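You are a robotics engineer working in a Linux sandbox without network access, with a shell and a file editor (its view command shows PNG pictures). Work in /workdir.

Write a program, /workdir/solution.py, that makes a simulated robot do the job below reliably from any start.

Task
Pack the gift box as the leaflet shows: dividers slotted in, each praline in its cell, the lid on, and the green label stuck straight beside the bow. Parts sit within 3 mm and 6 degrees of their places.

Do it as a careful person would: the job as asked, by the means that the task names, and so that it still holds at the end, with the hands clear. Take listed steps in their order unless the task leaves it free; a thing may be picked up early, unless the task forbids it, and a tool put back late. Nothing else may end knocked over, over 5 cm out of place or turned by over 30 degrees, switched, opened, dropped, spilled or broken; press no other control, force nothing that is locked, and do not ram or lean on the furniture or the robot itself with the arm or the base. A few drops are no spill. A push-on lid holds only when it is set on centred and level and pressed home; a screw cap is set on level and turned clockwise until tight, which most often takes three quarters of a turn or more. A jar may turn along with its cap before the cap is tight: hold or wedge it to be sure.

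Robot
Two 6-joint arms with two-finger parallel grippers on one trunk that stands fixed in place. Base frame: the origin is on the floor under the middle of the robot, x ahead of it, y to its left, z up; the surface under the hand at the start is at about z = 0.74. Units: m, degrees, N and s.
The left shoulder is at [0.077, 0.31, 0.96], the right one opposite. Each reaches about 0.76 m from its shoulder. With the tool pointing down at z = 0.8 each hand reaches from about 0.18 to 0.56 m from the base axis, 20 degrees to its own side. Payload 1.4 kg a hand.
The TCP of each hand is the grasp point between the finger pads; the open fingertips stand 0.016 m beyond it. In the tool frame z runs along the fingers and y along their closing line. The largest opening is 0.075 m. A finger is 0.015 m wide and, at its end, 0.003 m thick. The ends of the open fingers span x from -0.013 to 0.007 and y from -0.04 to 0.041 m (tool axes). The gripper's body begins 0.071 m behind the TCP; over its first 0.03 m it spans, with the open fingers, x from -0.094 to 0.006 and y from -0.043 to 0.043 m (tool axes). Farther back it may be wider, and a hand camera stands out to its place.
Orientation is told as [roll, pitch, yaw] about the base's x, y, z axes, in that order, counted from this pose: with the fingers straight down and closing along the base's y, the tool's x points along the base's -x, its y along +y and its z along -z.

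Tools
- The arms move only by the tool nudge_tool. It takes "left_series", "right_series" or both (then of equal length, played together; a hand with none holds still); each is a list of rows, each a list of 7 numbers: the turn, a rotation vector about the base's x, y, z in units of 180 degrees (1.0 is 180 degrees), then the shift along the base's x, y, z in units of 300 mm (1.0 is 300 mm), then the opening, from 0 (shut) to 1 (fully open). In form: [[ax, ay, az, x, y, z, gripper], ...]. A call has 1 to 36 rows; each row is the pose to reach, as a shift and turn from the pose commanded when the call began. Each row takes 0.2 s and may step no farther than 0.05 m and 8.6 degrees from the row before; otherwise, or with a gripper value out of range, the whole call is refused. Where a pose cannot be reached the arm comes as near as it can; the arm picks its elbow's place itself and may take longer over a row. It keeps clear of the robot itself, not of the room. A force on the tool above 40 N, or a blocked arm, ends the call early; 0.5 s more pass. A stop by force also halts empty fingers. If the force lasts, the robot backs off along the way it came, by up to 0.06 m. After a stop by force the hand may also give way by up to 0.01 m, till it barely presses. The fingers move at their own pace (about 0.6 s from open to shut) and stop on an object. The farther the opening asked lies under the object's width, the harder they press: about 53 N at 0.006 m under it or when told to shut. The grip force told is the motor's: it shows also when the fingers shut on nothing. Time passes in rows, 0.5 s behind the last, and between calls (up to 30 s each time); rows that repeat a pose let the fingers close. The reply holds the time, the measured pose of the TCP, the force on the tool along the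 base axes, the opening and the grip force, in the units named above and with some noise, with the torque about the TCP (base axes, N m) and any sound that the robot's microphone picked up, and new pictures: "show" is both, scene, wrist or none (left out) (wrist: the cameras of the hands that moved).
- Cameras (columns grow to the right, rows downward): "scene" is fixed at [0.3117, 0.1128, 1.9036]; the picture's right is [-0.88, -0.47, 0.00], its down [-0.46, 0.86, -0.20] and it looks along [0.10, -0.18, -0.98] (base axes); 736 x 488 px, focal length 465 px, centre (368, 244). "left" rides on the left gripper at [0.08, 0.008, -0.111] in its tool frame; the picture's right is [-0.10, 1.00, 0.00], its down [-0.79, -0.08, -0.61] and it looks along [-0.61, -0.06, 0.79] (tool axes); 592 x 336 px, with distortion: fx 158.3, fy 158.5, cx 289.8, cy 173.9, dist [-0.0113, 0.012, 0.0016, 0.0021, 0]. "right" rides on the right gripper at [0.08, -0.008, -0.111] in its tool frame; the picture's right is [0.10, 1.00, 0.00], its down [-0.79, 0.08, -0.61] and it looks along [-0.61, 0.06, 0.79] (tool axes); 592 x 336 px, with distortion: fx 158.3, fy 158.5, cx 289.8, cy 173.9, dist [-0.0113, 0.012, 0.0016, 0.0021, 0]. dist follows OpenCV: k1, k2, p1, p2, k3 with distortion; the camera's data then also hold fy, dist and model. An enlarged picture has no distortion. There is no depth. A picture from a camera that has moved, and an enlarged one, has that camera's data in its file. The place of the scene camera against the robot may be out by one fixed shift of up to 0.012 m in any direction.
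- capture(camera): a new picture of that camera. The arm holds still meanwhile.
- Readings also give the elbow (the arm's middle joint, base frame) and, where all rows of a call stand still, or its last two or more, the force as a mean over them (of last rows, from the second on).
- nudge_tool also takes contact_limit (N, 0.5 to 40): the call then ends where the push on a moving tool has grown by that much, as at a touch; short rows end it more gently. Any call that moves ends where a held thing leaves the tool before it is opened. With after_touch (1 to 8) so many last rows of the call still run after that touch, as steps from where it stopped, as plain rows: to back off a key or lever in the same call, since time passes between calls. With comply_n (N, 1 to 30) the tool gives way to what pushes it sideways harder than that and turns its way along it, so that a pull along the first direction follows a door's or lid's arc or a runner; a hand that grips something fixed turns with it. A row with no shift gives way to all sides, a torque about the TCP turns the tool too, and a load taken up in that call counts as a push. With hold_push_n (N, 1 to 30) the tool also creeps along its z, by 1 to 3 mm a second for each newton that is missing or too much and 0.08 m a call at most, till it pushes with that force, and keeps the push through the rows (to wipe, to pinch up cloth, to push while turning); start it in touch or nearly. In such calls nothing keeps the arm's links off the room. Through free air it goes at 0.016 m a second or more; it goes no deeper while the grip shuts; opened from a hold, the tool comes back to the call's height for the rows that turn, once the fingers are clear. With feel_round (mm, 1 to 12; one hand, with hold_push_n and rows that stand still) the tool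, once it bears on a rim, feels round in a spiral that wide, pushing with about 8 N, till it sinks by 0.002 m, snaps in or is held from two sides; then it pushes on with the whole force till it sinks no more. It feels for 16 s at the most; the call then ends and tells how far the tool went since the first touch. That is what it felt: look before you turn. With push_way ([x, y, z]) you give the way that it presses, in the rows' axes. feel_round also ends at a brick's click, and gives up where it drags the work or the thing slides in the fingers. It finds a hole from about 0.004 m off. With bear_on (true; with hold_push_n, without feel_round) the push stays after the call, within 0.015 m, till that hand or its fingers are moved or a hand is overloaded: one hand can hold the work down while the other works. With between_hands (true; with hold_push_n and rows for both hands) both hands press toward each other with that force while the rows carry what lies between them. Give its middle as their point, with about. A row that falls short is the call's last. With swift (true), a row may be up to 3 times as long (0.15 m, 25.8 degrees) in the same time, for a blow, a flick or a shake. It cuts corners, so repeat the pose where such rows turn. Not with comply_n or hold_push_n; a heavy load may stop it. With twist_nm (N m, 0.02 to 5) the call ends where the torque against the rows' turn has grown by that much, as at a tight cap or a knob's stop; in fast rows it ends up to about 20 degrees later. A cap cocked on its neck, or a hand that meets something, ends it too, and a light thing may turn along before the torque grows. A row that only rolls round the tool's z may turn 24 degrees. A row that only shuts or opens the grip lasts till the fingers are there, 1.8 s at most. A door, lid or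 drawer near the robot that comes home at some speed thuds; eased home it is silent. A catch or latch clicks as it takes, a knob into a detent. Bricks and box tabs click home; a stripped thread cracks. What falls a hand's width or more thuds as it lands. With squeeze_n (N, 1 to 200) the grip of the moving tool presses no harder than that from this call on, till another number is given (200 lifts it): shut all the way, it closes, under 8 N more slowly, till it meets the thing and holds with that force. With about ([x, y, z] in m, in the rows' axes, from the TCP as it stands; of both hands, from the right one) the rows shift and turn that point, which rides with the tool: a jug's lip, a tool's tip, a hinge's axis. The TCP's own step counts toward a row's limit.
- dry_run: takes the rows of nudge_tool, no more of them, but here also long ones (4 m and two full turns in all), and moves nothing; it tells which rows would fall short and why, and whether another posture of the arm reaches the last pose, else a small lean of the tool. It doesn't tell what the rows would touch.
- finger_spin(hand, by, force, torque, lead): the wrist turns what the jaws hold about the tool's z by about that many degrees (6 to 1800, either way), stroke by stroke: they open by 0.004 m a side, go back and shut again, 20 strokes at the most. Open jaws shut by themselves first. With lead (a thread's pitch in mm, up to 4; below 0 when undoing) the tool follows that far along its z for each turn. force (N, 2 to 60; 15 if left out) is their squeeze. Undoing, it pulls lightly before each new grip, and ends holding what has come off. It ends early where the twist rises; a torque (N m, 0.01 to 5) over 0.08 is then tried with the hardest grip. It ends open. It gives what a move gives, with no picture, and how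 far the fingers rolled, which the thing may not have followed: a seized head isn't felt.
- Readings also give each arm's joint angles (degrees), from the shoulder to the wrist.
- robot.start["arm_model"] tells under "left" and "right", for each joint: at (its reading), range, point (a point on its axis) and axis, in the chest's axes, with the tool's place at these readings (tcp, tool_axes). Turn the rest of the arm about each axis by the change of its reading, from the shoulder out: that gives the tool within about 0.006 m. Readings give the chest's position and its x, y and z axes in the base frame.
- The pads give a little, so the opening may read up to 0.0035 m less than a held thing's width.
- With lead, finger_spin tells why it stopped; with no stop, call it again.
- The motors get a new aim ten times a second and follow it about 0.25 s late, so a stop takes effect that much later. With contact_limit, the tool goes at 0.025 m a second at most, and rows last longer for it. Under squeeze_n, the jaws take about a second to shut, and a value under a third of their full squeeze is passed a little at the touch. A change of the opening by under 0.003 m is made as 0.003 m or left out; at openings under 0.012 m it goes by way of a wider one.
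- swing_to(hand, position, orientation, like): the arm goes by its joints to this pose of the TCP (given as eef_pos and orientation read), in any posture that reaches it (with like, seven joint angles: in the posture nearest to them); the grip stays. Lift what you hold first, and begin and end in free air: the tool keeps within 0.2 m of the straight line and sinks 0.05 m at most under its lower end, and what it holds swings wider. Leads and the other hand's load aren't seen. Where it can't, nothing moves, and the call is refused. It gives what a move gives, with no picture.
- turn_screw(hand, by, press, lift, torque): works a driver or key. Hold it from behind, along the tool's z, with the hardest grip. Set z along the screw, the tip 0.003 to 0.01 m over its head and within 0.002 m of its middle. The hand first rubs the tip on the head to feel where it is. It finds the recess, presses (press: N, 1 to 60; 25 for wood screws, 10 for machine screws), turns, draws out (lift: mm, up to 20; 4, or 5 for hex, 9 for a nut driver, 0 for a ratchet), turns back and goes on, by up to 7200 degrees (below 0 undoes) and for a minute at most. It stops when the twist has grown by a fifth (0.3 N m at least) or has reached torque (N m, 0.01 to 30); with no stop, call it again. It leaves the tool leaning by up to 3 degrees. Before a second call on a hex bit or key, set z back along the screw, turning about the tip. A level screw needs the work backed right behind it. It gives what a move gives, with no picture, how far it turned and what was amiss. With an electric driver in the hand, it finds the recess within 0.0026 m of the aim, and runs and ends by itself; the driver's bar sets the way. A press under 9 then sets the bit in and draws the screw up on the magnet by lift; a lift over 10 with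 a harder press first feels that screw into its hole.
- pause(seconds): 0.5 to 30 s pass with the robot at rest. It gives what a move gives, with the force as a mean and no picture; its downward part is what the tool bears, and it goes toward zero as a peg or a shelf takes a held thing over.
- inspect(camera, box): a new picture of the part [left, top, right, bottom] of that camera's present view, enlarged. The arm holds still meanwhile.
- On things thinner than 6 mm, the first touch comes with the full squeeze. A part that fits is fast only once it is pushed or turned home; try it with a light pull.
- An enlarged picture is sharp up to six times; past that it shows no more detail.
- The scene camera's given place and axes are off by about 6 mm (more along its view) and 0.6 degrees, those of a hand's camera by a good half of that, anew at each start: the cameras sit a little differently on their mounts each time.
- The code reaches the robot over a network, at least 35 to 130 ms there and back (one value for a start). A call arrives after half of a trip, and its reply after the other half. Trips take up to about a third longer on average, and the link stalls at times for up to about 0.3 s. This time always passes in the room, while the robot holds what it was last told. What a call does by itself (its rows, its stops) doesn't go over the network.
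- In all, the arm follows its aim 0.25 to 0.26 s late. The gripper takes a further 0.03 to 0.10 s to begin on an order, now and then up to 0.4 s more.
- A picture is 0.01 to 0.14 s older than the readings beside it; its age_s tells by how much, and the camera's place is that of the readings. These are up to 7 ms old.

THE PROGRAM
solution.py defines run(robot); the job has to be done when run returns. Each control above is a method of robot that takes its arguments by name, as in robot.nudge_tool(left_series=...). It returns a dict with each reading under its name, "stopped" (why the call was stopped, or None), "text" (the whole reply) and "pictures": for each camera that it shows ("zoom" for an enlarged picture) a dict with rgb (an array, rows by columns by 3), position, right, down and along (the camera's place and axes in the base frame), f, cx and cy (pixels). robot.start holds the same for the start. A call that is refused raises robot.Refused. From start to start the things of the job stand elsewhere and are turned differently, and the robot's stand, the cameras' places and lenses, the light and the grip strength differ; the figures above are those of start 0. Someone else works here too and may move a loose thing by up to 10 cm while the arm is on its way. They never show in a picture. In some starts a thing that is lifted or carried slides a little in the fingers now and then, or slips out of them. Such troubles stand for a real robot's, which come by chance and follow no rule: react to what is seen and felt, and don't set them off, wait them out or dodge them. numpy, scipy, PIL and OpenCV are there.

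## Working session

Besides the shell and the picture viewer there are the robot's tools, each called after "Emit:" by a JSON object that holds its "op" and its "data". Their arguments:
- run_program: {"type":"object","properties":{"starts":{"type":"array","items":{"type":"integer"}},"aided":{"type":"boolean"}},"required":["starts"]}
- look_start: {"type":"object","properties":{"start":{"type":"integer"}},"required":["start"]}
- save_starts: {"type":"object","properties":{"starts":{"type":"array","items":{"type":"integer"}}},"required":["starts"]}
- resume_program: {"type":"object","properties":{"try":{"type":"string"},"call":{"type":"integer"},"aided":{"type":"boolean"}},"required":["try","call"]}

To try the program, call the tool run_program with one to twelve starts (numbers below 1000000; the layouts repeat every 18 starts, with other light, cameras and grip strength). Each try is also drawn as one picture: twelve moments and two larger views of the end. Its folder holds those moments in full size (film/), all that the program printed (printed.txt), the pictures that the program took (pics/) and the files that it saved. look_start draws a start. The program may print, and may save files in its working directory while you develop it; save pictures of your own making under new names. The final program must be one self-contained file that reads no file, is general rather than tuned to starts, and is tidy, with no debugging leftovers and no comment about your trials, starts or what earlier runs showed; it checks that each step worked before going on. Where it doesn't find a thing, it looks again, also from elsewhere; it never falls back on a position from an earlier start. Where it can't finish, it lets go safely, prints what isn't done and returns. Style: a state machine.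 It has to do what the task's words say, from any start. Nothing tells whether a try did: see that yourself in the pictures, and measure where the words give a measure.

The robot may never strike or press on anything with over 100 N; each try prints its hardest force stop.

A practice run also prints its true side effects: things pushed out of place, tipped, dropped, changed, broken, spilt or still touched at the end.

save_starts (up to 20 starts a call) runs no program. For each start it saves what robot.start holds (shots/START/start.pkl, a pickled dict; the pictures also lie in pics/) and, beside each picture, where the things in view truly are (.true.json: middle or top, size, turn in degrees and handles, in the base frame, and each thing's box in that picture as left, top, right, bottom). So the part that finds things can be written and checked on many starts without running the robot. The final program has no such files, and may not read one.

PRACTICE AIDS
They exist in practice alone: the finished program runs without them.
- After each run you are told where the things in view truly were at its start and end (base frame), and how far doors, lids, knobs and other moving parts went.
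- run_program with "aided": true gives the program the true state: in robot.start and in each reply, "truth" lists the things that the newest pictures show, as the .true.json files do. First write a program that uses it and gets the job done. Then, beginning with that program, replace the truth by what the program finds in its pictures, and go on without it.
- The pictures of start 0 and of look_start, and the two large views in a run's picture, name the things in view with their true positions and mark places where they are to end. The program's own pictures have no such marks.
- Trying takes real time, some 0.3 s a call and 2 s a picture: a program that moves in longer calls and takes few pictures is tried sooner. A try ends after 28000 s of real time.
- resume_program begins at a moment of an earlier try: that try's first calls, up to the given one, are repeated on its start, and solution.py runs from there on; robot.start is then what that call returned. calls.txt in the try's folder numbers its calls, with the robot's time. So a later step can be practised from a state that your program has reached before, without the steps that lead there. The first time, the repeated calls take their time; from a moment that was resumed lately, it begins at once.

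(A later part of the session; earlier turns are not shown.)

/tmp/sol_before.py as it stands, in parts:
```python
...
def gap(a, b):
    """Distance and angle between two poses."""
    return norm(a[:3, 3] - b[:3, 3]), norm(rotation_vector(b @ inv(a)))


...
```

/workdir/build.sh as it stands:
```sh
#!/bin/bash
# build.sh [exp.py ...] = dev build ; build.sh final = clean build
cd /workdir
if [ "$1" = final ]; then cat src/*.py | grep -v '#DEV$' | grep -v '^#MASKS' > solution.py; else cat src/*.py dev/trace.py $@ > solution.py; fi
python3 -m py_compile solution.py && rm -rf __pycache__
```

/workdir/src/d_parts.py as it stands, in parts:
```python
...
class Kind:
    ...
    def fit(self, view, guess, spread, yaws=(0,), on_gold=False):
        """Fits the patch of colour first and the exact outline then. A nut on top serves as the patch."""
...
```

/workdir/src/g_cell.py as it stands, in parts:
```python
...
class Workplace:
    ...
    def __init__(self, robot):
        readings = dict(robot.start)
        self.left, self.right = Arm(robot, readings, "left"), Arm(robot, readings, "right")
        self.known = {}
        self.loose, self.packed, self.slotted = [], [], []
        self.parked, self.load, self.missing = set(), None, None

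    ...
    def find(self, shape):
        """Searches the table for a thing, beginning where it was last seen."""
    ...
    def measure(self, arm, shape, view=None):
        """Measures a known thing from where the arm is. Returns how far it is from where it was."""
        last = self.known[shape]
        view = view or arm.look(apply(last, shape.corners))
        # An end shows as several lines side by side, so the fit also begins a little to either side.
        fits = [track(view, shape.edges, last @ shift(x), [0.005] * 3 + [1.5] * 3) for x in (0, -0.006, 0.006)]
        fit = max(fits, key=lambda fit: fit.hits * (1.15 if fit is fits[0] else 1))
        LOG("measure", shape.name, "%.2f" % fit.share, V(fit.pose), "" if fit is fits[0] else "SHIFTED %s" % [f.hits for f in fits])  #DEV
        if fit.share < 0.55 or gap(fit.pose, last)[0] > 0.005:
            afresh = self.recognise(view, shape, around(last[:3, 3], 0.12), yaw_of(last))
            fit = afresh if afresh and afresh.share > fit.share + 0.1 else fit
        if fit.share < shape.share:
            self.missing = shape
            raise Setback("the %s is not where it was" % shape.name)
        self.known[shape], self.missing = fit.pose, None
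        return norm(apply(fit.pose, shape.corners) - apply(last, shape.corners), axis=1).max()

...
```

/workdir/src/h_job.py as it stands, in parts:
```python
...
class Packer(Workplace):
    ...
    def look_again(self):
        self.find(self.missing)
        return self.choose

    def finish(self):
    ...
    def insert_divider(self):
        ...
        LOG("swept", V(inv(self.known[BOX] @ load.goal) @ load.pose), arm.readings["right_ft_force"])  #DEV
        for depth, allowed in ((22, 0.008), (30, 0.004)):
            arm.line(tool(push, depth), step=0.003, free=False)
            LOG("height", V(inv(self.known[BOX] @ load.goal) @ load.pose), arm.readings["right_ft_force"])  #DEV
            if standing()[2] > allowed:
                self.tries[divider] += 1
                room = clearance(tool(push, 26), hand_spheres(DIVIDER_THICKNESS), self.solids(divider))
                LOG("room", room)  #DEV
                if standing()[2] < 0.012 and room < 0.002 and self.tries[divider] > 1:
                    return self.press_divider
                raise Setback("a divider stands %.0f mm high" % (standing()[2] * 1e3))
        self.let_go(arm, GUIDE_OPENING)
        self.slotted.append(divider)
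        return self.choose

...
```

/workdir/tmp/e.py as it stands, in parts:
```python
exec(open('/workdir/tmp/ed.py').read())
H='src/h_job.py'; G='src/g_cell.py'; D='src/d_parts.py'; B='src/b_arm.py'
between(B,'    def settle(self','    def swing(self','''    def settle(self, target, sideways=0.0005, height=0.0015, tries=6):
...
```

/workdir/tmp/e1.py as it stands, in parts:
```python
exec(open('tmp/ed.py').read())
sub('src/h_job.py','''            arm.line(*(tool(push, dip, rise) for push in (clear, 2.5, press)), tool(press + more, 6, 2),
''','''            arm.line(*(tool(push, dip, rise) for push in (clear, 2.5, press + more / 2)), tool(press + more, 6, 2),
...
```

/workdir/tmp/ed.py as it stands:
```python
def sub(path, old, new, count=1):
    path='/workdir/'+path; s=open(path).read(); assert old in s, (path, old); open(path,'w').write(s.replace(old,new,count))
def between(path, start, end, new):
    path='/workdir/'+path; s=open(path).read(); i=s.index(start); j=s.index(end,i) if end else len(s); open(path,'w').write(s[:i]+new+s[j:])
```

```bash
cd /workdir; python - <<'E'
exec(open('tmp/ed.py').read())
sub('src/h_job.py','room < 0.002 and self','room < 0.0015 and self')
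sub('src/h_job.py','''        self.find(self.missing)
        return self.choose
''','''        """Searches for a thing that a close look has missed. If it has not moved, that look was too strict."""
        shape, last = self.missing, self.known[self.missing]
        self.misread[shape] += gap(self.find(shape), last)[0] < 0.012
        return self.choose
''')
sub('src/g_cell.py','''        if fit.share < shape.share:
            self.missing''','''        if fit.share < shape.share * max(1 - 0.15 * self.misread[shape], 0.6):
            self.missing''')
sub('src/g_cell.py','''        self.known = {}
''','''        self.known, self.misread = {}, Counter()
''')
E
grep -n "self.missing\b" src/*.py | cut -c1-170; grep -n "known.pop\|del self.known" src/*.py; ./build.sh; sed -n 440,720p src/h_job.py
```

```text
src/g_cell.py:60:        self.parked, self.load, self.missing = set(), None, None
src/g_cell.py:140:                self.known[shape], self.missing = level(fit.pose), None
src/g_cell.py:156:            self.missing = shape
src/g_cell.py:158:        self.known[shape], self.missing = fit.pose, None
src/h_job.py:85:        if self.missing and not (self.load and self.load.thing is self.missing):
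src/h_job.py:127:            self.known[thing], self.missing = at((*frame[:2, 3], TABLE), level(frame)), thing
src/h_job.py:133:        shape, last = self.missing, self.known[self.missing]
src/h_job.py:762:            self.known[BOX] = self.known.pop(PACKAGE)
src/h_job.py:764:        del self.known[BOX], self.known[LID]
            return self.search_praline
        options = [(arm.model.radius(praline.pose[:3, 3]) / 0.1 + extra, arm, praline, plan)
                   for praline in needed for arm in (self.left, self.right)
                   for extra, plan in ((0, self.fetch_grip), (6, self.raking_grip))]
        options += [(-9, self.right, praline, self.packing_grip) for praline in needed if praline.staged]
        best = best_of(options, lambda arm, praline, plan: plan(arm, praline)[0])[1]
        if not best:
            self.loose = [praline for praline in self.loose if praline not in needed]
            raise Setback("there is no way to reach a praline")
        arm, praline, plan = best
        if plan == self.raking_grip:
            return partial(self.rake_praline, arm, praline)
        grip, place = self.close_in(arm, praline, plan, PRALINE_OPENING)
        arm.line(raised(praline.pose @ grip, 0.02), raised(praline.pose @ grip, 0.001), step=0.008)
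        arm.settle(praline.pose @ grip, 0.001, 0.0015, 6)
        self.grasp(arm, praline, grip, place)
        self.loose.remove(praline)
        return self.choose

    def grasp(self, arm, praline, grip, place=None):
        """Shuts the fingers on a praline, which centres it between them."""
        pinch(arm, Praline.size[0], "praline", PRALINE_SQUEEZE)
        held = inv(grip)
        held[::2, 3] = (inv(arm.pose) @ praline.pose)[::2, 3]
        self.load = Load(arm, praline, held @ praline.lean if place is None else held, place)

    def close_in(self, arm, praline, plan, opening):
        """Hovers over a loose praline until a look shows it under the fingers. Returns the planned way."""
        arm.grip = opening / FULL_OPENING
        cost, way = plan(arm, praline)
        for _ in range(6):
            self.attempt, toppled = [lookout(arm, praline, way[0])], praline.toppled
            self.travel(arm, *self.attempt, 0.79)
            moved = self.measure_praline(arm, praline)
            crowded = self.cost(arm, grounded(praline.pose) @ way[0], opening, self.solids(praline), 0.007) > cost + 0.5
            if crowded or praline.toppled != toppled or gap(arm.pose, lookout(arm, praline, way[0]))[1] > 12:
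                cost, way = plan(arm, praline)
            if not way:
                raise Setback("there is no grip on the %s praline" % praline.kind.name)
            distance, angle = gap(arm.pose, lookout(arm, praline, way[0]))
            if moved < 0.012 and distance < 0.02 and angle < 12:
                LOG("take", arm.name, plan.__name__, "%.2f" % cost, V(way[0]))  #DEV
                return way
        raise Setback("the %s praline keeps moving" % praline.kind.name)

    def rake_praline(self, arm, praline):
        """Draws a praline that offers no grip to a better place with the fingertips."""
        grip, pull = self.close_in(arm, praline, self.raking_grip, 0.0)
        target = praline.pose @ grip
        arm.settle(raised(target, 0.015), 0.002, 0.003, 3)
        arm.line(target, pull @ target, step=0.003, free=False)
        LOG("raked", V(pull), V(inv(pull @ target) @ arm.pose), arm.readings[arm.name + "_ft_force"])  #DEV
        arm.line(raised(arm.pose, 0.035), step=0.008)
        before, praline.pose = praline.pose, pull @ praline.pose
        self.measure_praline(arm, praline)
        if gap(before, praline.pose)[0] < 0.01:
            raise Setback("the %s praline does not come nearer" % praline.kind.name)
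        return self.choose

    def look_down(self, frame, height):
        """Brings the right camera straight over a place in the box, and measures the box."""
        arm, solids = self.right, self.solids()
        leans = [(abs(tilt + 15) / 20, rot_z(turn) @ rot_y(-tilt) @ FINGERS_DOWN)
                 for turn, tilt in product((-110, -90, -70, 70, 90, 110), range(-20, 6, 5))]
        tools = [(cost, frame @ pose(UP * height - apply(lean, arm.mount[:3, 3])) @ lean) for cost, lean in leans]
        above = cheapest(tools, lambda tool: self.cost(arm, self.known[BOX] @ tool, CELL_OPENING, solids),
                         "look into the box")
        self.hover(arm, BOX, lambda: self.known[BOX] @ above)

    def look_at(self, kind, place):
        """Looks straight down at a place in the box. Returns a praline that shows there, in the box's frame."""
        self.look_down(place, 0.165)
        frame = self.known[BOX] @ place
        view = self.right.look(apply(frame, cuboid(*Praline.size)), 0.018)
        fit = kind.locate(view, frame[:3, 3], [frame[2, 3]], yaw_of(frame), True)
        for _, point in kind.spots(view, around(frame[:3, 3], 0.02)) if fit.share < 0.6 else ():
            other = kind.locate(view, point, frame[2, 3] + np.array([0, 0.016, 0.024]), yaw_of(frame))
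            fit = other if other.share > fit.share else fit
        LOG("look at", kind.name, "%.2f t%d" % (fit.share, tilt_of(fit.pose)), V(inv(frame) @ fit.pose))  #DEV
        return Praline(kind).lay(inv(self.known[BOX]) @ fit.pose) if fit.share > 0.5 else None

    def search_box(self, kinds):
        """Looks for a stray praline of these kinds in the cells and on top of them. Returns the next state."""
        self.right.grip = 1.0
        self.look_down(np.eye(4), 0.21)
        box = self.known[BOX]
        view = self.right.look(apply(box, BOX.corners), 0.03)
        floor = cuboid(0.01, 0.01, 0.0)
        taken = [cell.pose for cell in CELLS if cell not in self.packed
                 and view.sample(view.mask("gold"), view.project(apply(box @ cell.pose, floor))[None]).mean() < 0.5]
        for kind in kinds:
            sighted = [shift(*apply(inv(box), point)[:2], FLOOR)
                       for _, point in kind.spots(view, around(box[:3, 3], 0.13))]
            known = taken + [cell.pose for cell in self.packed if cell.kind is kind]
            for place in taken + [place for place in sighted if all(gap(place, other)[0] > 0.012 for other in known)
                                  and (np.abs(place[:2, 3]) < np.array(BOX.size[:2]) / 2 + 0.005).all()]:
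                stray = self.look_at(kind, place)
                cell = stray and seat_of(stray)
                if stray and not cell:
                    return partial(self.lift_stray, stray)
                if cell and cell not in self.packed:
                    self.unchecked.append(cell if cell.kind is kind else Praline(kind, cell.pose))
                    self.lost = None
                    return self.choose
        return None

    def search_praline(self):
        """Looks for missing pralines: in the box, where one was lost, and then all over the table."""
        def count():
            return sum(praline.kind in wanted for praline in self.loose + self.packed)
        wanted = [self.lost[0].kind] if self.lost else list(self.open_cells())
        before, state = count(), self.search_box(wanted)
        if state:
            return state
        for point in ([self.lost[1]] if self.lost else []) + list(LOOKOUTS[Praline]):
            self.note_pralines(self.overview(self.arm_for(point), point))
            if count() > before:
                self.lost = None
                return self.choose
        self.lost = None
        raise Setback("a praline is not to be seen")

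    def lift_stray(self, stray):
        """Takes a praline out of the box that has toppled or lies on top of the others."""
        arm, solids, place, frame = self.right, self.solids(), stray.pose, self.known[BOX] @ stray.pose
        body, options = apply(stray.lean, stray.kind.body), []
        for direction in np.r_[stray.directions(0), np.arange(0, 360, 90) - yaw_of(place)]:
            across = body @ rot_z(direction)[:3, 1]
            for tilt, height, margin, slide in product((0, 15), np.arange(0.004, 0.017, 0.003),
                                                       (0.001, 0.002, 0.004, 0.007), (0, -0.004, 0.004)):
                missed = np.ptp(across) - np.ptp(across[body[:, 2] > height + 0.001])
                grip = rot_z(direction) @ shift(slide, (across.min() + across.max()) / 2) @ round_grip(0, tilt, height)
                options.append(((np.ptp(across) + height + abs(slide)) / 0.008 + missed / 0.001 + 0.002 / margin,
                                grip, np.ptp(across) + 2 * margin))
        grip, opening = cheapest(options, lambda grip, opening: self.cell_cost(frame @ grip) + crowding(
            clearance(frame @ grip, hand_spheres(opening), solids) + 0.001, 0.003), "get a praline out of the box")
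        LOG("stray", V(place), V(grip), opening)  #DEV
        self.approach(arm, BOX, place @ grip, opening)
        stray.pose = self.known[BOX] @ place
        self.grasp(arm, stray, grip)
        self.lost = None
        self.unchecked += [cell for cell in self.packed
                           if gap(cell.pose, place)[0] < 0.036 and cell not in self.unchecked]
        arm.line(raised(arm.pose, 0.03), step=0.005, free=False)
        return self.choose

    def stage_praline(self):
        """Sets the praline down on a free spot, upright and turned so that the right hand can pack it."""
        load, solids = self.load, self.solids()
        arm, praline = load.arm, load.thing
        lean = rot_y(-righting(load.held)[1]) @ FINGERS_DOWN
        body = apply(lean @ load.held, praline.kind.body)
        lowest = min(body[:, 2].min(), apply(lean, hand_spheres(0)[:, :3])[:, 2].min() - 0.002)
        setting = shift(*-body[:, :2].mean(0), -lowest) @ lean

        def land(tool):
            praline.lay(tool @ load.held).pose[2, 3] = TABLE
            praline.lean = praline.lean if praline.toppled else np.eye(4)
            return praline

        def cost(tool):
            total = self.cost(arm, tool, PRALINE_OPENING, solids)
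            return total if np.isinf(total) or land(tool).toppled else total + self.packing_grip(self.right, praline)[0]
        points = np.array(list(product(np.arange(0.25, 0.5, 0.03), np.arange(-0.06, 0.16, 0.03), [TABLE])))
        turns = range(-90, 91, 15 if praline.kind.flats else 30)
        rooms = np.min([solid.distance(points) for solid in solids[1:]], axis=0) - Praline.size[0] / 2
        tool = cheapest([(norm(point[:2] - STAGE) / 0.1 + crowding(room, 0.045) + abs(turn) / 100,
                          pose(point, UP * (arm.model.azimuth(point) + turn)) @ setting)
                         for point, room in zip(points, rooms) for turn in turns], cost, "set a praline down", 0.4)
        LOG("stage", V(tool @ load.held), righting(load.held))  #DEV
        self.travel(arm, raised(tool, 0.012), 0.79)
        arm.line(raised(tool, 0.002), step=0.004, free=False)
        land(arm.pose).staged = True
        self.let_go(arm, PRALINE_OPENING, 0.03)
        self.loose.append(praline)
        return self.choose

    def place_praline(self):
        """Looks at the box and at the praline in the fingers, and sets the praline into its cell."""
        load, arm, kind = self.load, self.right, self.load.thing.kind
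        cell = self.open_cells()[kind]

        def tool(height, inward=0.0):
            """The praline this high over its cell's floor, and this far toward the long divider."""
            aim = -self.drift - (0, kind.drift + np.sign(cell.pose[1, 3]) * inward)
            return load.tool(self.known[BOX] @ shift(*aim, height) @ load.goal)
        self.hover(arm, BOX, lambda: tool(BOX_HEIGHT + 0.004, 0.002))
        frame = load.pose @ inv(load.goal) @ cell.pose
        view = arm.look(apply(frame, cuboid(*Praline.size)), 0.02)
        spread = (0.0005, 0.004, 0.0007, 3, 0.3, 2 if kind.flats else 0.1)
        fit = max((kind.fit(view, frame, spread, on_gold=gold) for gold in (False, True)), key=lambda fit: fit.share)
        LOG("in hand %.2f" % fit.share, V(inv(frame) @ fit.pose))  #DEV
        if fit.share > 0.55:
            # Small readings are half noise.
            slip = apply(inv(frame), fit.pose[:3, 3])
            load.held = inv(arm.pose) @ at(apply(frame, slip - np.clip(slip / 2, -0.0008, 0.0008)), load.pose)
        arm.settle(tool(BOX_HEIGHT + 0.001, 0.002), 0.001, 0.002, 5)
        # The joints' play keeps the praline a little on the side that it came from.
        arm.line(tool(0.023, 0.002), tool(0.019, -0.0005), tool(0.0045, -0.0005), step=0.003)
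        arm.settle(tool(0.0035, -0.0005), 0.0006, 0.0015)
        LOG("release", V(inv(self.known[BOX] @ cell.pose) @ load.pose), TRUE(self, cell))  #DEV
        if gap(arm.pose, tool(0.0035))[0] > 0.004:
            raise Setback("the %s praline does not go into its cell" % kind.name)
        # A wider opening would wedge the fingers in the cell.
        self.let_go(arm, CELL_OPENING)
        self.unchecked.append(cell)
        return partial(self.check_praline, learn=0.3)

    def check_praline(self, learn=0.0):
        """Looks straight down into a cell. What a praline just set in is off by corrects the aim for the next."""
        cell = self.unchecked[0]
        praline = self.look_at(cell.kind, cell.pose)
        self.packed = [other for other in self.packed if other is not cell]
        if not (praline and seat_of(praline)):
            self.lost = self.unchecked.pop(0), apply(self.known[BOX], cell.pose[:3, 3])
            if praline:
                return partial(self.lift_stray, praline)
            raise Setback("the %s praline is not in its cell" % cell.kind.name)
        off = inv(cell.pose) @ praline.pose
        turn = wrap(yaw_of(off), cell.kind.period) if cell.kind.period else 0
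        LOG("check", cell.kind.name, V(off), TRUE(self, cell))  #DEV
        self.drift += learn * np.clip(off[:2, 3], -0.002, 0.002)
        if cell not in CELLS or abs(turn) > 40:
            return partial(self.lift_praline, off)
        if norm(off[:2, 3]) > min(0.0019 + 0.0003 * self.tries[cell], 0.0028) or abs(turn) > 4:
            return partial(self.centre_praline, off)
        self.packed.append(self.unchecked.pop(0))
        return self.choose

    def pinch_in_cell(self, off):
        """Takes the praline that is being checked by its top. Returns the tool's pose in its frame."""
        arm, cell = self.right, self.unchecked[0]
        turn = wrap(yaw_of(off), cell.kind.flats) if cell.kind.flats else 0
        # The end walls are higher than the dividers and leave the fingers less room.
        end = np.trunc(cell.pose[0, 3] / (2 * PITCH))
        frame = cell.pose @ pose((np.clip(0.6 * off[0, 3], -0.0008, 0.0008) - 0.0007 * end, off[1, 3], 0), UP * turn)
        grip = cheapest(cell_grips(CELL_GRIP + 0.0015), lambda grip: self.cell_cost(self.known[BOX] @ frame @ grip),
                        "reach into a cell")
        self.approach(arm, BOX, frame @ grip, CELL_OPENING - 0.002 * abs(end))
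        pinch(arm, Praline.size[0], "praline", PRALINE_SQUEEZE)
        reached = inv(self.known[BOX] @ frame) @ arm.pose
        LOG("in cell", V(reached @ inv(grip)))  #DEV
        return at((grip[0, 3], *reached[1:3, 3]), grip)

    def centre_praline(self, off):
        """Moves a praline that sits badly to the middle of its cell."""
        cell = self.unchecked[0]
        self.tries[cell] += 1
        if self.tries[cell] > 4:
            self.tries[cell] = 3
            raise Setback("the %s praline does not stay in the middle of its cell" % cell.kind.name)
        grip, aim = self.pinch_in_cell(off), shift(*-(self.drift + (0, cell.kind.drift)) / 2, 0.0005)
        self.right.settle(self.known[BOX] @ aim @ cell.pose @ grip, 0.0005, 0.0012)
        self.let_go(self.right, self.right.opening + 0.004)
        return self.check_praline

    def lift_praline(self, off):
        """Takes a praline out of a cell in which it does not belong as it is."""
        arm, grip = self.right, self.pinch_in_cell(off)
        kind = self.unchecked.pop(0).kind
        turn = yaw_of(off) - wrap(yaw_of(off), kind.flats) if kind.flats else 0
        self.load = Load(arm, Praline(kind, arm.pose @ inv(grip)), inv(grip) @ rot_z(turn))
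        arm.line(raised(arm.pose, 0.03), step=0.005, free=False)
        return self.choose

    # ------------------------------------------------------------------------ lid

    def take_lid(self):
        """Takes the lid by the ends of its bow, in a way that also suits the box."""
        arm, lid, solids = self.right, self.find(LID), self.solids(LID)
        grips = [(tilt / 40, round_grip(direction, tilt, LID_HEIGHT + 0.002), rot_z(flip) @ LID_SEAT)
                 for direction, tilt, flip in product((-90, 90), range(9, 56, 3), (0, 180))]
        grip, seat = cheapest(grips, lambda grip, seat: self.cost(arm, lid @ grip, FULL_OPENING, solids)
                              + arm.model.strain(self.known[BOX] @ seat @ grip), "take the lid")
        LOG("lid grip", V(grip))  #DEV
        self.approach(arm, LID, grip, FULL_OPENING)
        pinch(arm, BOW, "bow", 25)
        self.load = Load(arm, LID, inv(arm.pose) @ self.known[LID], seat)
        arm.line(raised(arm.pose, 0.02), step=0.004, free=False)
        return self.set_lid
```

```bash
cd /workdir; sed -n 720,905p src/h_job.py; ls dev/resume.txt 2>&1
```

```text
    def set_lid(self):
        """Hooks a far corner of the lid over the box, draws the box into line with it and lowers the rest."""
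        arm, load = self.right, self.load
        ways = -np.sign(apply(inv(load.held), arm.mount[:3, 3])[1]) * np.ones(2)
        corner = np.r_[ways * (np.array(LID.size[:2]) / 2 - LID_WALL), 0]

        def tool(draw, depth, rises=(0, 0)):
            """Millimetres: how far the corner is drawn in and lies under the rim, and the other corners over it."""
            place = np.r_[ways * (np.array(BOX.size[:2]) / 2 - draw / 1e3), BOX_HEIGHT - LID_SEAT[2, 3] - depth / 1e3]
            slopes = np.degrees(np.array(rises) / 2e3 / corner[:2])
            return load.tool(self.known[BOX] @ load.goal @ pose(place, (-slopes[1], slopes[0], 0)) @ pose(-corner))
        self.hover(arm, BOX, lambda: tool(-5, -70, (12, 12)))
        view = arm.look(apply(load.pose, LID.corners), 0.015)
        fit = track(view, lid_edges, load.pose, (0.002, 0.006, 0.006, 6, 1, 1))
        LOG("lid in hand %.2f" % fit.share, V(inv(load.pose) @ fit.pose))  #DEV
        if fit.share < LID.share:
            raise Setback("the lid is not seen clearly in the fingers")
        load.held = inv(arm.pose) @ fit.pose
        arm.line(tool(-5, -6, (12, 12)), step=0.01)
        arm.settle(tool(-5, -4, (12, 12)), 0.001, tries=3)
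        arm.line(tool(-5, 8, (12, 12)), tool(2, 8, (12, 12)), step=0.002, free=False)
        arm.line(tool(3, 7, (0, 12)), tool(4, 6), step=0.001, free=False)
        arm.line(tool(3.5, 13), tool(3.5, 21), step=0.002, free=False)
        seated = load.pose
        height = (inv(self.known[BOX] @ load.goal) @ seated)[2, 3]
        LOG("lid rel", V(inv(self.known[BOX] @ load.goal) @ seated), arm.readings["right_ft_force"])  #DEV
        if height > 0.0035:
            raise Setback("the lid stands %.0f mm high" % (height * 1e3))
        arm.line(load.tool(seated), free=False)
        self.known[LID], self.known[PACKAGE] = seated, seated @ inv(load.goal)
        self.let_go(arm, FULL_OPENING, 0.06)
        return self.check_lid

    def check_lid(self):
        """The ribbon must lie where a lid that is right down on the box has it."""
        view = self.right.look(apply(self.known[PACKAGE], PACKAGE.corners))
        self.measure(self.right, PACKAGE, view)
        seat = self.known[PACKAGE] @ LID_SEAT
        fit = track(view, ribbon_edges, seat, (0.003, 0.002, 0.004, 2, 0.5, 0.5))
        LOG("ribbon %.2f" % fit.share, V(inv(seat) @ fit.pose))  #DEV
        if fit.share < 0.4 or gap(seat, fit.pose)[0] > 0.004:
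            self.known[BOX] = self.known.pop(PACKAGE)
            raise Setback("the lid does not sit right")
        del self.known[BOX], self.known[LID]
        self.closed = True
        return self.choose

    # ------------------------------------------------------------------------ label

    def take_label(self):
        """Pinches the end that sticks out of the dispenser and peels the label off upward."""
        arm = self.left
        self.travel(arm, self.viewpoint(arm, self.find(LABEL)[:3, 3], 0.07, 20))
        self.measure(arm, LABEL)
        label = self.known[LABEL] = level(self.known[LABEL])
        solids = self.solids(LABEL)

        def cost(pitch, yaw, place):
            taking = [label @ label_grip(pitch, yaw) @ shift(z=-back) for back in (0, 0.027)]
            laying = [self.label_frame(place, 0, back) @ label_grip(0, yaw) for back in (0, 0.03)]
            return (sum(self.cost(arm, tool, LABEL_OPENING, solids, 0.02) for tool in taking)
                    + sum(map(arm.model.strain, laying)))
        pitch, yaw, self.label_place = cheapest(
            [(((pitch - 8) / 18) ** 4 + (yaw / 8) ** 2, pitch, yaw, rot_z(flip) @ LABEL_PLACE)
             for pitch, yaw, flip in product(range(8, 49, 2), range(-10, 11, 5), (0, 180))], cost, "reach the label")
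        grip, arm.grip = label_grip(pitch, yaw), LABEL_OPENING / FULL_OPENING
        self.travel(arm, label @ grip @ shift(z=-0.027), 0.84)
        view = arm.look(apply(label, LABEL.corners), 0.025)
        fit = track(view, label_edges, label, [0.004] * 3 + [0.7] * 3, (20, 10, 4, 2))
        LOG("label %.2f" % fit.share, V(inv(label) @ fit.pose), pitch, yaw)  #DEV
        if fit.share < 0.3:
            raise Setback("the label is not where it was")
        target = at(fit.pose[:3, 3], label) @ grip
        arm.line(target @ shift(z=-0.018), target, step=0.005)
        arm.settle(target, 0.001, 0.001, 6)
        if gap(arm.pose, target)[0] > 0.003:
            raise Setback("the fingers do not get to the label")
        # The label is too thin to be felt: it counts as held until a camera tells otherwise.
        self.load = Load(arm, LABEL, inv(label_grip(0, yaw)), width=0)
        if arm.close(GENTLE_SQUEEZE) > 0.002:
            # The label is wedged askew between the fingers, and a hard squeeze would shoot it out.
            LOG("wedged", arm.opening)  #DEV
            arm.line(raised(arm.pose, 0.004), step=0.002, free=False)
        arm.close()
        LOG("pinched", arm.opening, arm.readings["left_ft_force"])  #DEV
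        arm.line(raised(arm.pose, 0.03), raised(arm.pose, 0.05), step=0.003, free=False)
        return self.aim_label

    def label_frame(self, place, height, back):
        """The label sloping down to its far edge, which is this high over its place and this far short of it."""
        far = self.known[PACKAGE] @ place @ LABEL_FRONT
        return far @ shift(-back, 0, height) @ rot_y(LABEL_SLOPE) @ inv(LABEL_FRONT)

    def label_tool(self, height, back=0.0):
        return self.load.tool(self.label_frame(self.label_place, height, back))

    def watch_label(self):
        point, self.right.grip = apply(self.known[PACKAGE] @ self.label_place, (0.015, 0, 0)), 1.0
        self.travel(self.right, self.viewpoint(self.right, point, 0.1, 15, 10), 0.87, alone=False)

    def measure_package(self):
        """Measures the closed box, and by the ribbon how the lid lies within its play. Returns the picture."""
        view = self.right.look(apply(self.known[PACKAGE], PACKAGE.corners))
        self.measure(self.right, PACKAGE, view)
        seat = self.known[PACKAGE] @ LID_SEAT
        fit = track(view, ribbon_edges, seat, (0.001, 0.0007, 0.0002, 0.1, 0.1, 0.1), (6, 3, 2))
        LOG("ribbon %.2f" % fit.share, V(inv(seat) @ fit.pose))  #DEV
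        if fit.share < 0.4:
            raise Setback("the lid does not sit right")
        self.known[PACKAGE] = fit.pose @ inv(LID_SEAT)
        return view

    def aim_label(self):
        """Steered by the right camera, brings the label's far edge just above its place."""
        arm, eye, load = self.left, self.right, self.load
        self.travel(arm, self.label_tool(0.03), 0.87)
        self.watch_label()
        for height in (0.01, 0.003, 0.003, 0.003, 0.003, 0.003):
            self.measure_package()
            fit = track(eye.look(apply(load.pose, LABEL.corners), 0.02), label_edges, load.pose,
                        [0.01] * 3 + [3] * 3, (60, 30, 12, 6, 3, 2))
            LOG("label in hand %.2f" % fit.share, V(inv(load.pose) @ fit.pose))  #DEV
            if fit.share < LABEL.share:
                self.load = load if fit.share > 0.1 else None
                raise Setback("the label is not seen clearly in the fingers")
            load.held = inv(arm.pose) @ fit.pose
            off = inv(self.known[PACKAGE] @ self.label_place @ LABEL_FRONT) @ load.pose @ LABEL_FRONT
            LOG("off", V(off))  #DEV
            if norm(off[:2, 3]) < 0.0012 and off[2, 3] < 0.005:
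                return self.lay_label
            arm.settle(self.label_tool(height), 0.0005, 0.001)
        raise Setback("the label does not come over its place")

    def lay_label(self):
        """Lowers the label step by step. Its far edge slides ahead as it bends, and is steered onto its place."""
        arm, load = self.left, self.load
        for height, back, tolerance in LABEL_STEPS:
            arm.ease(self.label_tool(height, back), (load.held @ LABEL_FRONT)[:3, 3])
            view = self.measure_package()
            far = self.known[PACKAGE] @ self.label_place @ LABEL_FRONT
            fit = track(view, label_front_edges, far @ rot_y(12), (0.003, 0.003, 0.0002, 0.5, 10, 2), (20, 12, 6, 3, 2))
            off, supposed = (inv(far) @ fit.pose)[:2, 3] - (LABEL_CREEP, 0), (inv(far) @ load.pose @ LABEL_FRONT)[:2, 3]
            LOG("far edge %.2f" % fit.share, V(inv(far) @ fit.pose), supposed * 1e3)  #DEV
            if fit.share < 0.5:
                raise Setback("the label's edge is not seen clearly")
            if norm(off) < tolerance:
                break
            load.held = inv(arm.pose) @ far @ shift(*(off - supposed)) @ inv(far) @ load.pose
            self.label_laid = True
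        return self.leave_label

    def leave_label(self):
        """The label's glue holds on to the lower finger, so the other hand keeps the label down as it leaves."""
        arm, tip = self.left, (0, 0, FINGERTIP)
        self.dab(0.023)
        if arm.grip == 0:
            arm.creep(self.label_tool(-0.011, 0.0015), 0.002, SMOOTH_JOINTS, tip)
        LOG("tip", apply(inv(self.known[PACKAGE] @ self.label_place) @ arm.pose, tip) * 1e3)  #DEV
        arm.grip = 0.012 / FULL_OPENING
        arm.creep(self.label_tool(-0.011, 0.028), 0.002, SMOOTH_JOINTS, tip)
        LOG("tip", apply(inv(self.known[PACKAGE] @ self.label_place) @ arm.pose, tip) * 1e3, self.right.readings["right_ft_force"])  #DEV
        away, self.load = self.label_tool(0.02, 0.045), None
        arm.line(raised(arm.pose, 0.01), away, step=0.008)
        self.right.line(raised(self.right.pose, 0.03), step=0.008)
        return self.press_label

    def dab(self, spot):
        """Presses the right fingertips on the label at this place along it."""
        arm, place = self.right, self.known[PACKAGE] @ self.label_place
        grip = cheapest([(0, plate_grip(0, 0, 25, turn)) for turn in (0, 180)],
                        lambda grip: arm.model.strain(place @ grip), "press the label")
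        tool, depth = place @ shift(spot) @ grip @ shift(-0.006, 0, -0.001), 0.006
        arm.grip = DAB_OPENING / FULL_OPENING
        arm.line(raised(arm.pose, 0.008), raised(tool, 0.006), step=0.008)
        arm.settle(raised(tool, 0.004), 0.001, 0.002, 2)
        while depth < 0.018:
            arm.line(raised(tool, -depth), step=0.003, free=False)
            reached = tool[2, 3] - arm.pose[2, 3]
            LOG("dab", V(inv(tool) @ arm.pose), reached, arm.readings["right_ft_force"])  #DEV
            if depth - reached > 0.005:
                return
            depth = reached + 0.0065
        raise Setback("the fingers do not meet the label")

    def press_label(self):
ls: cannot access 'dev/resume.txt': No such file or directory
```

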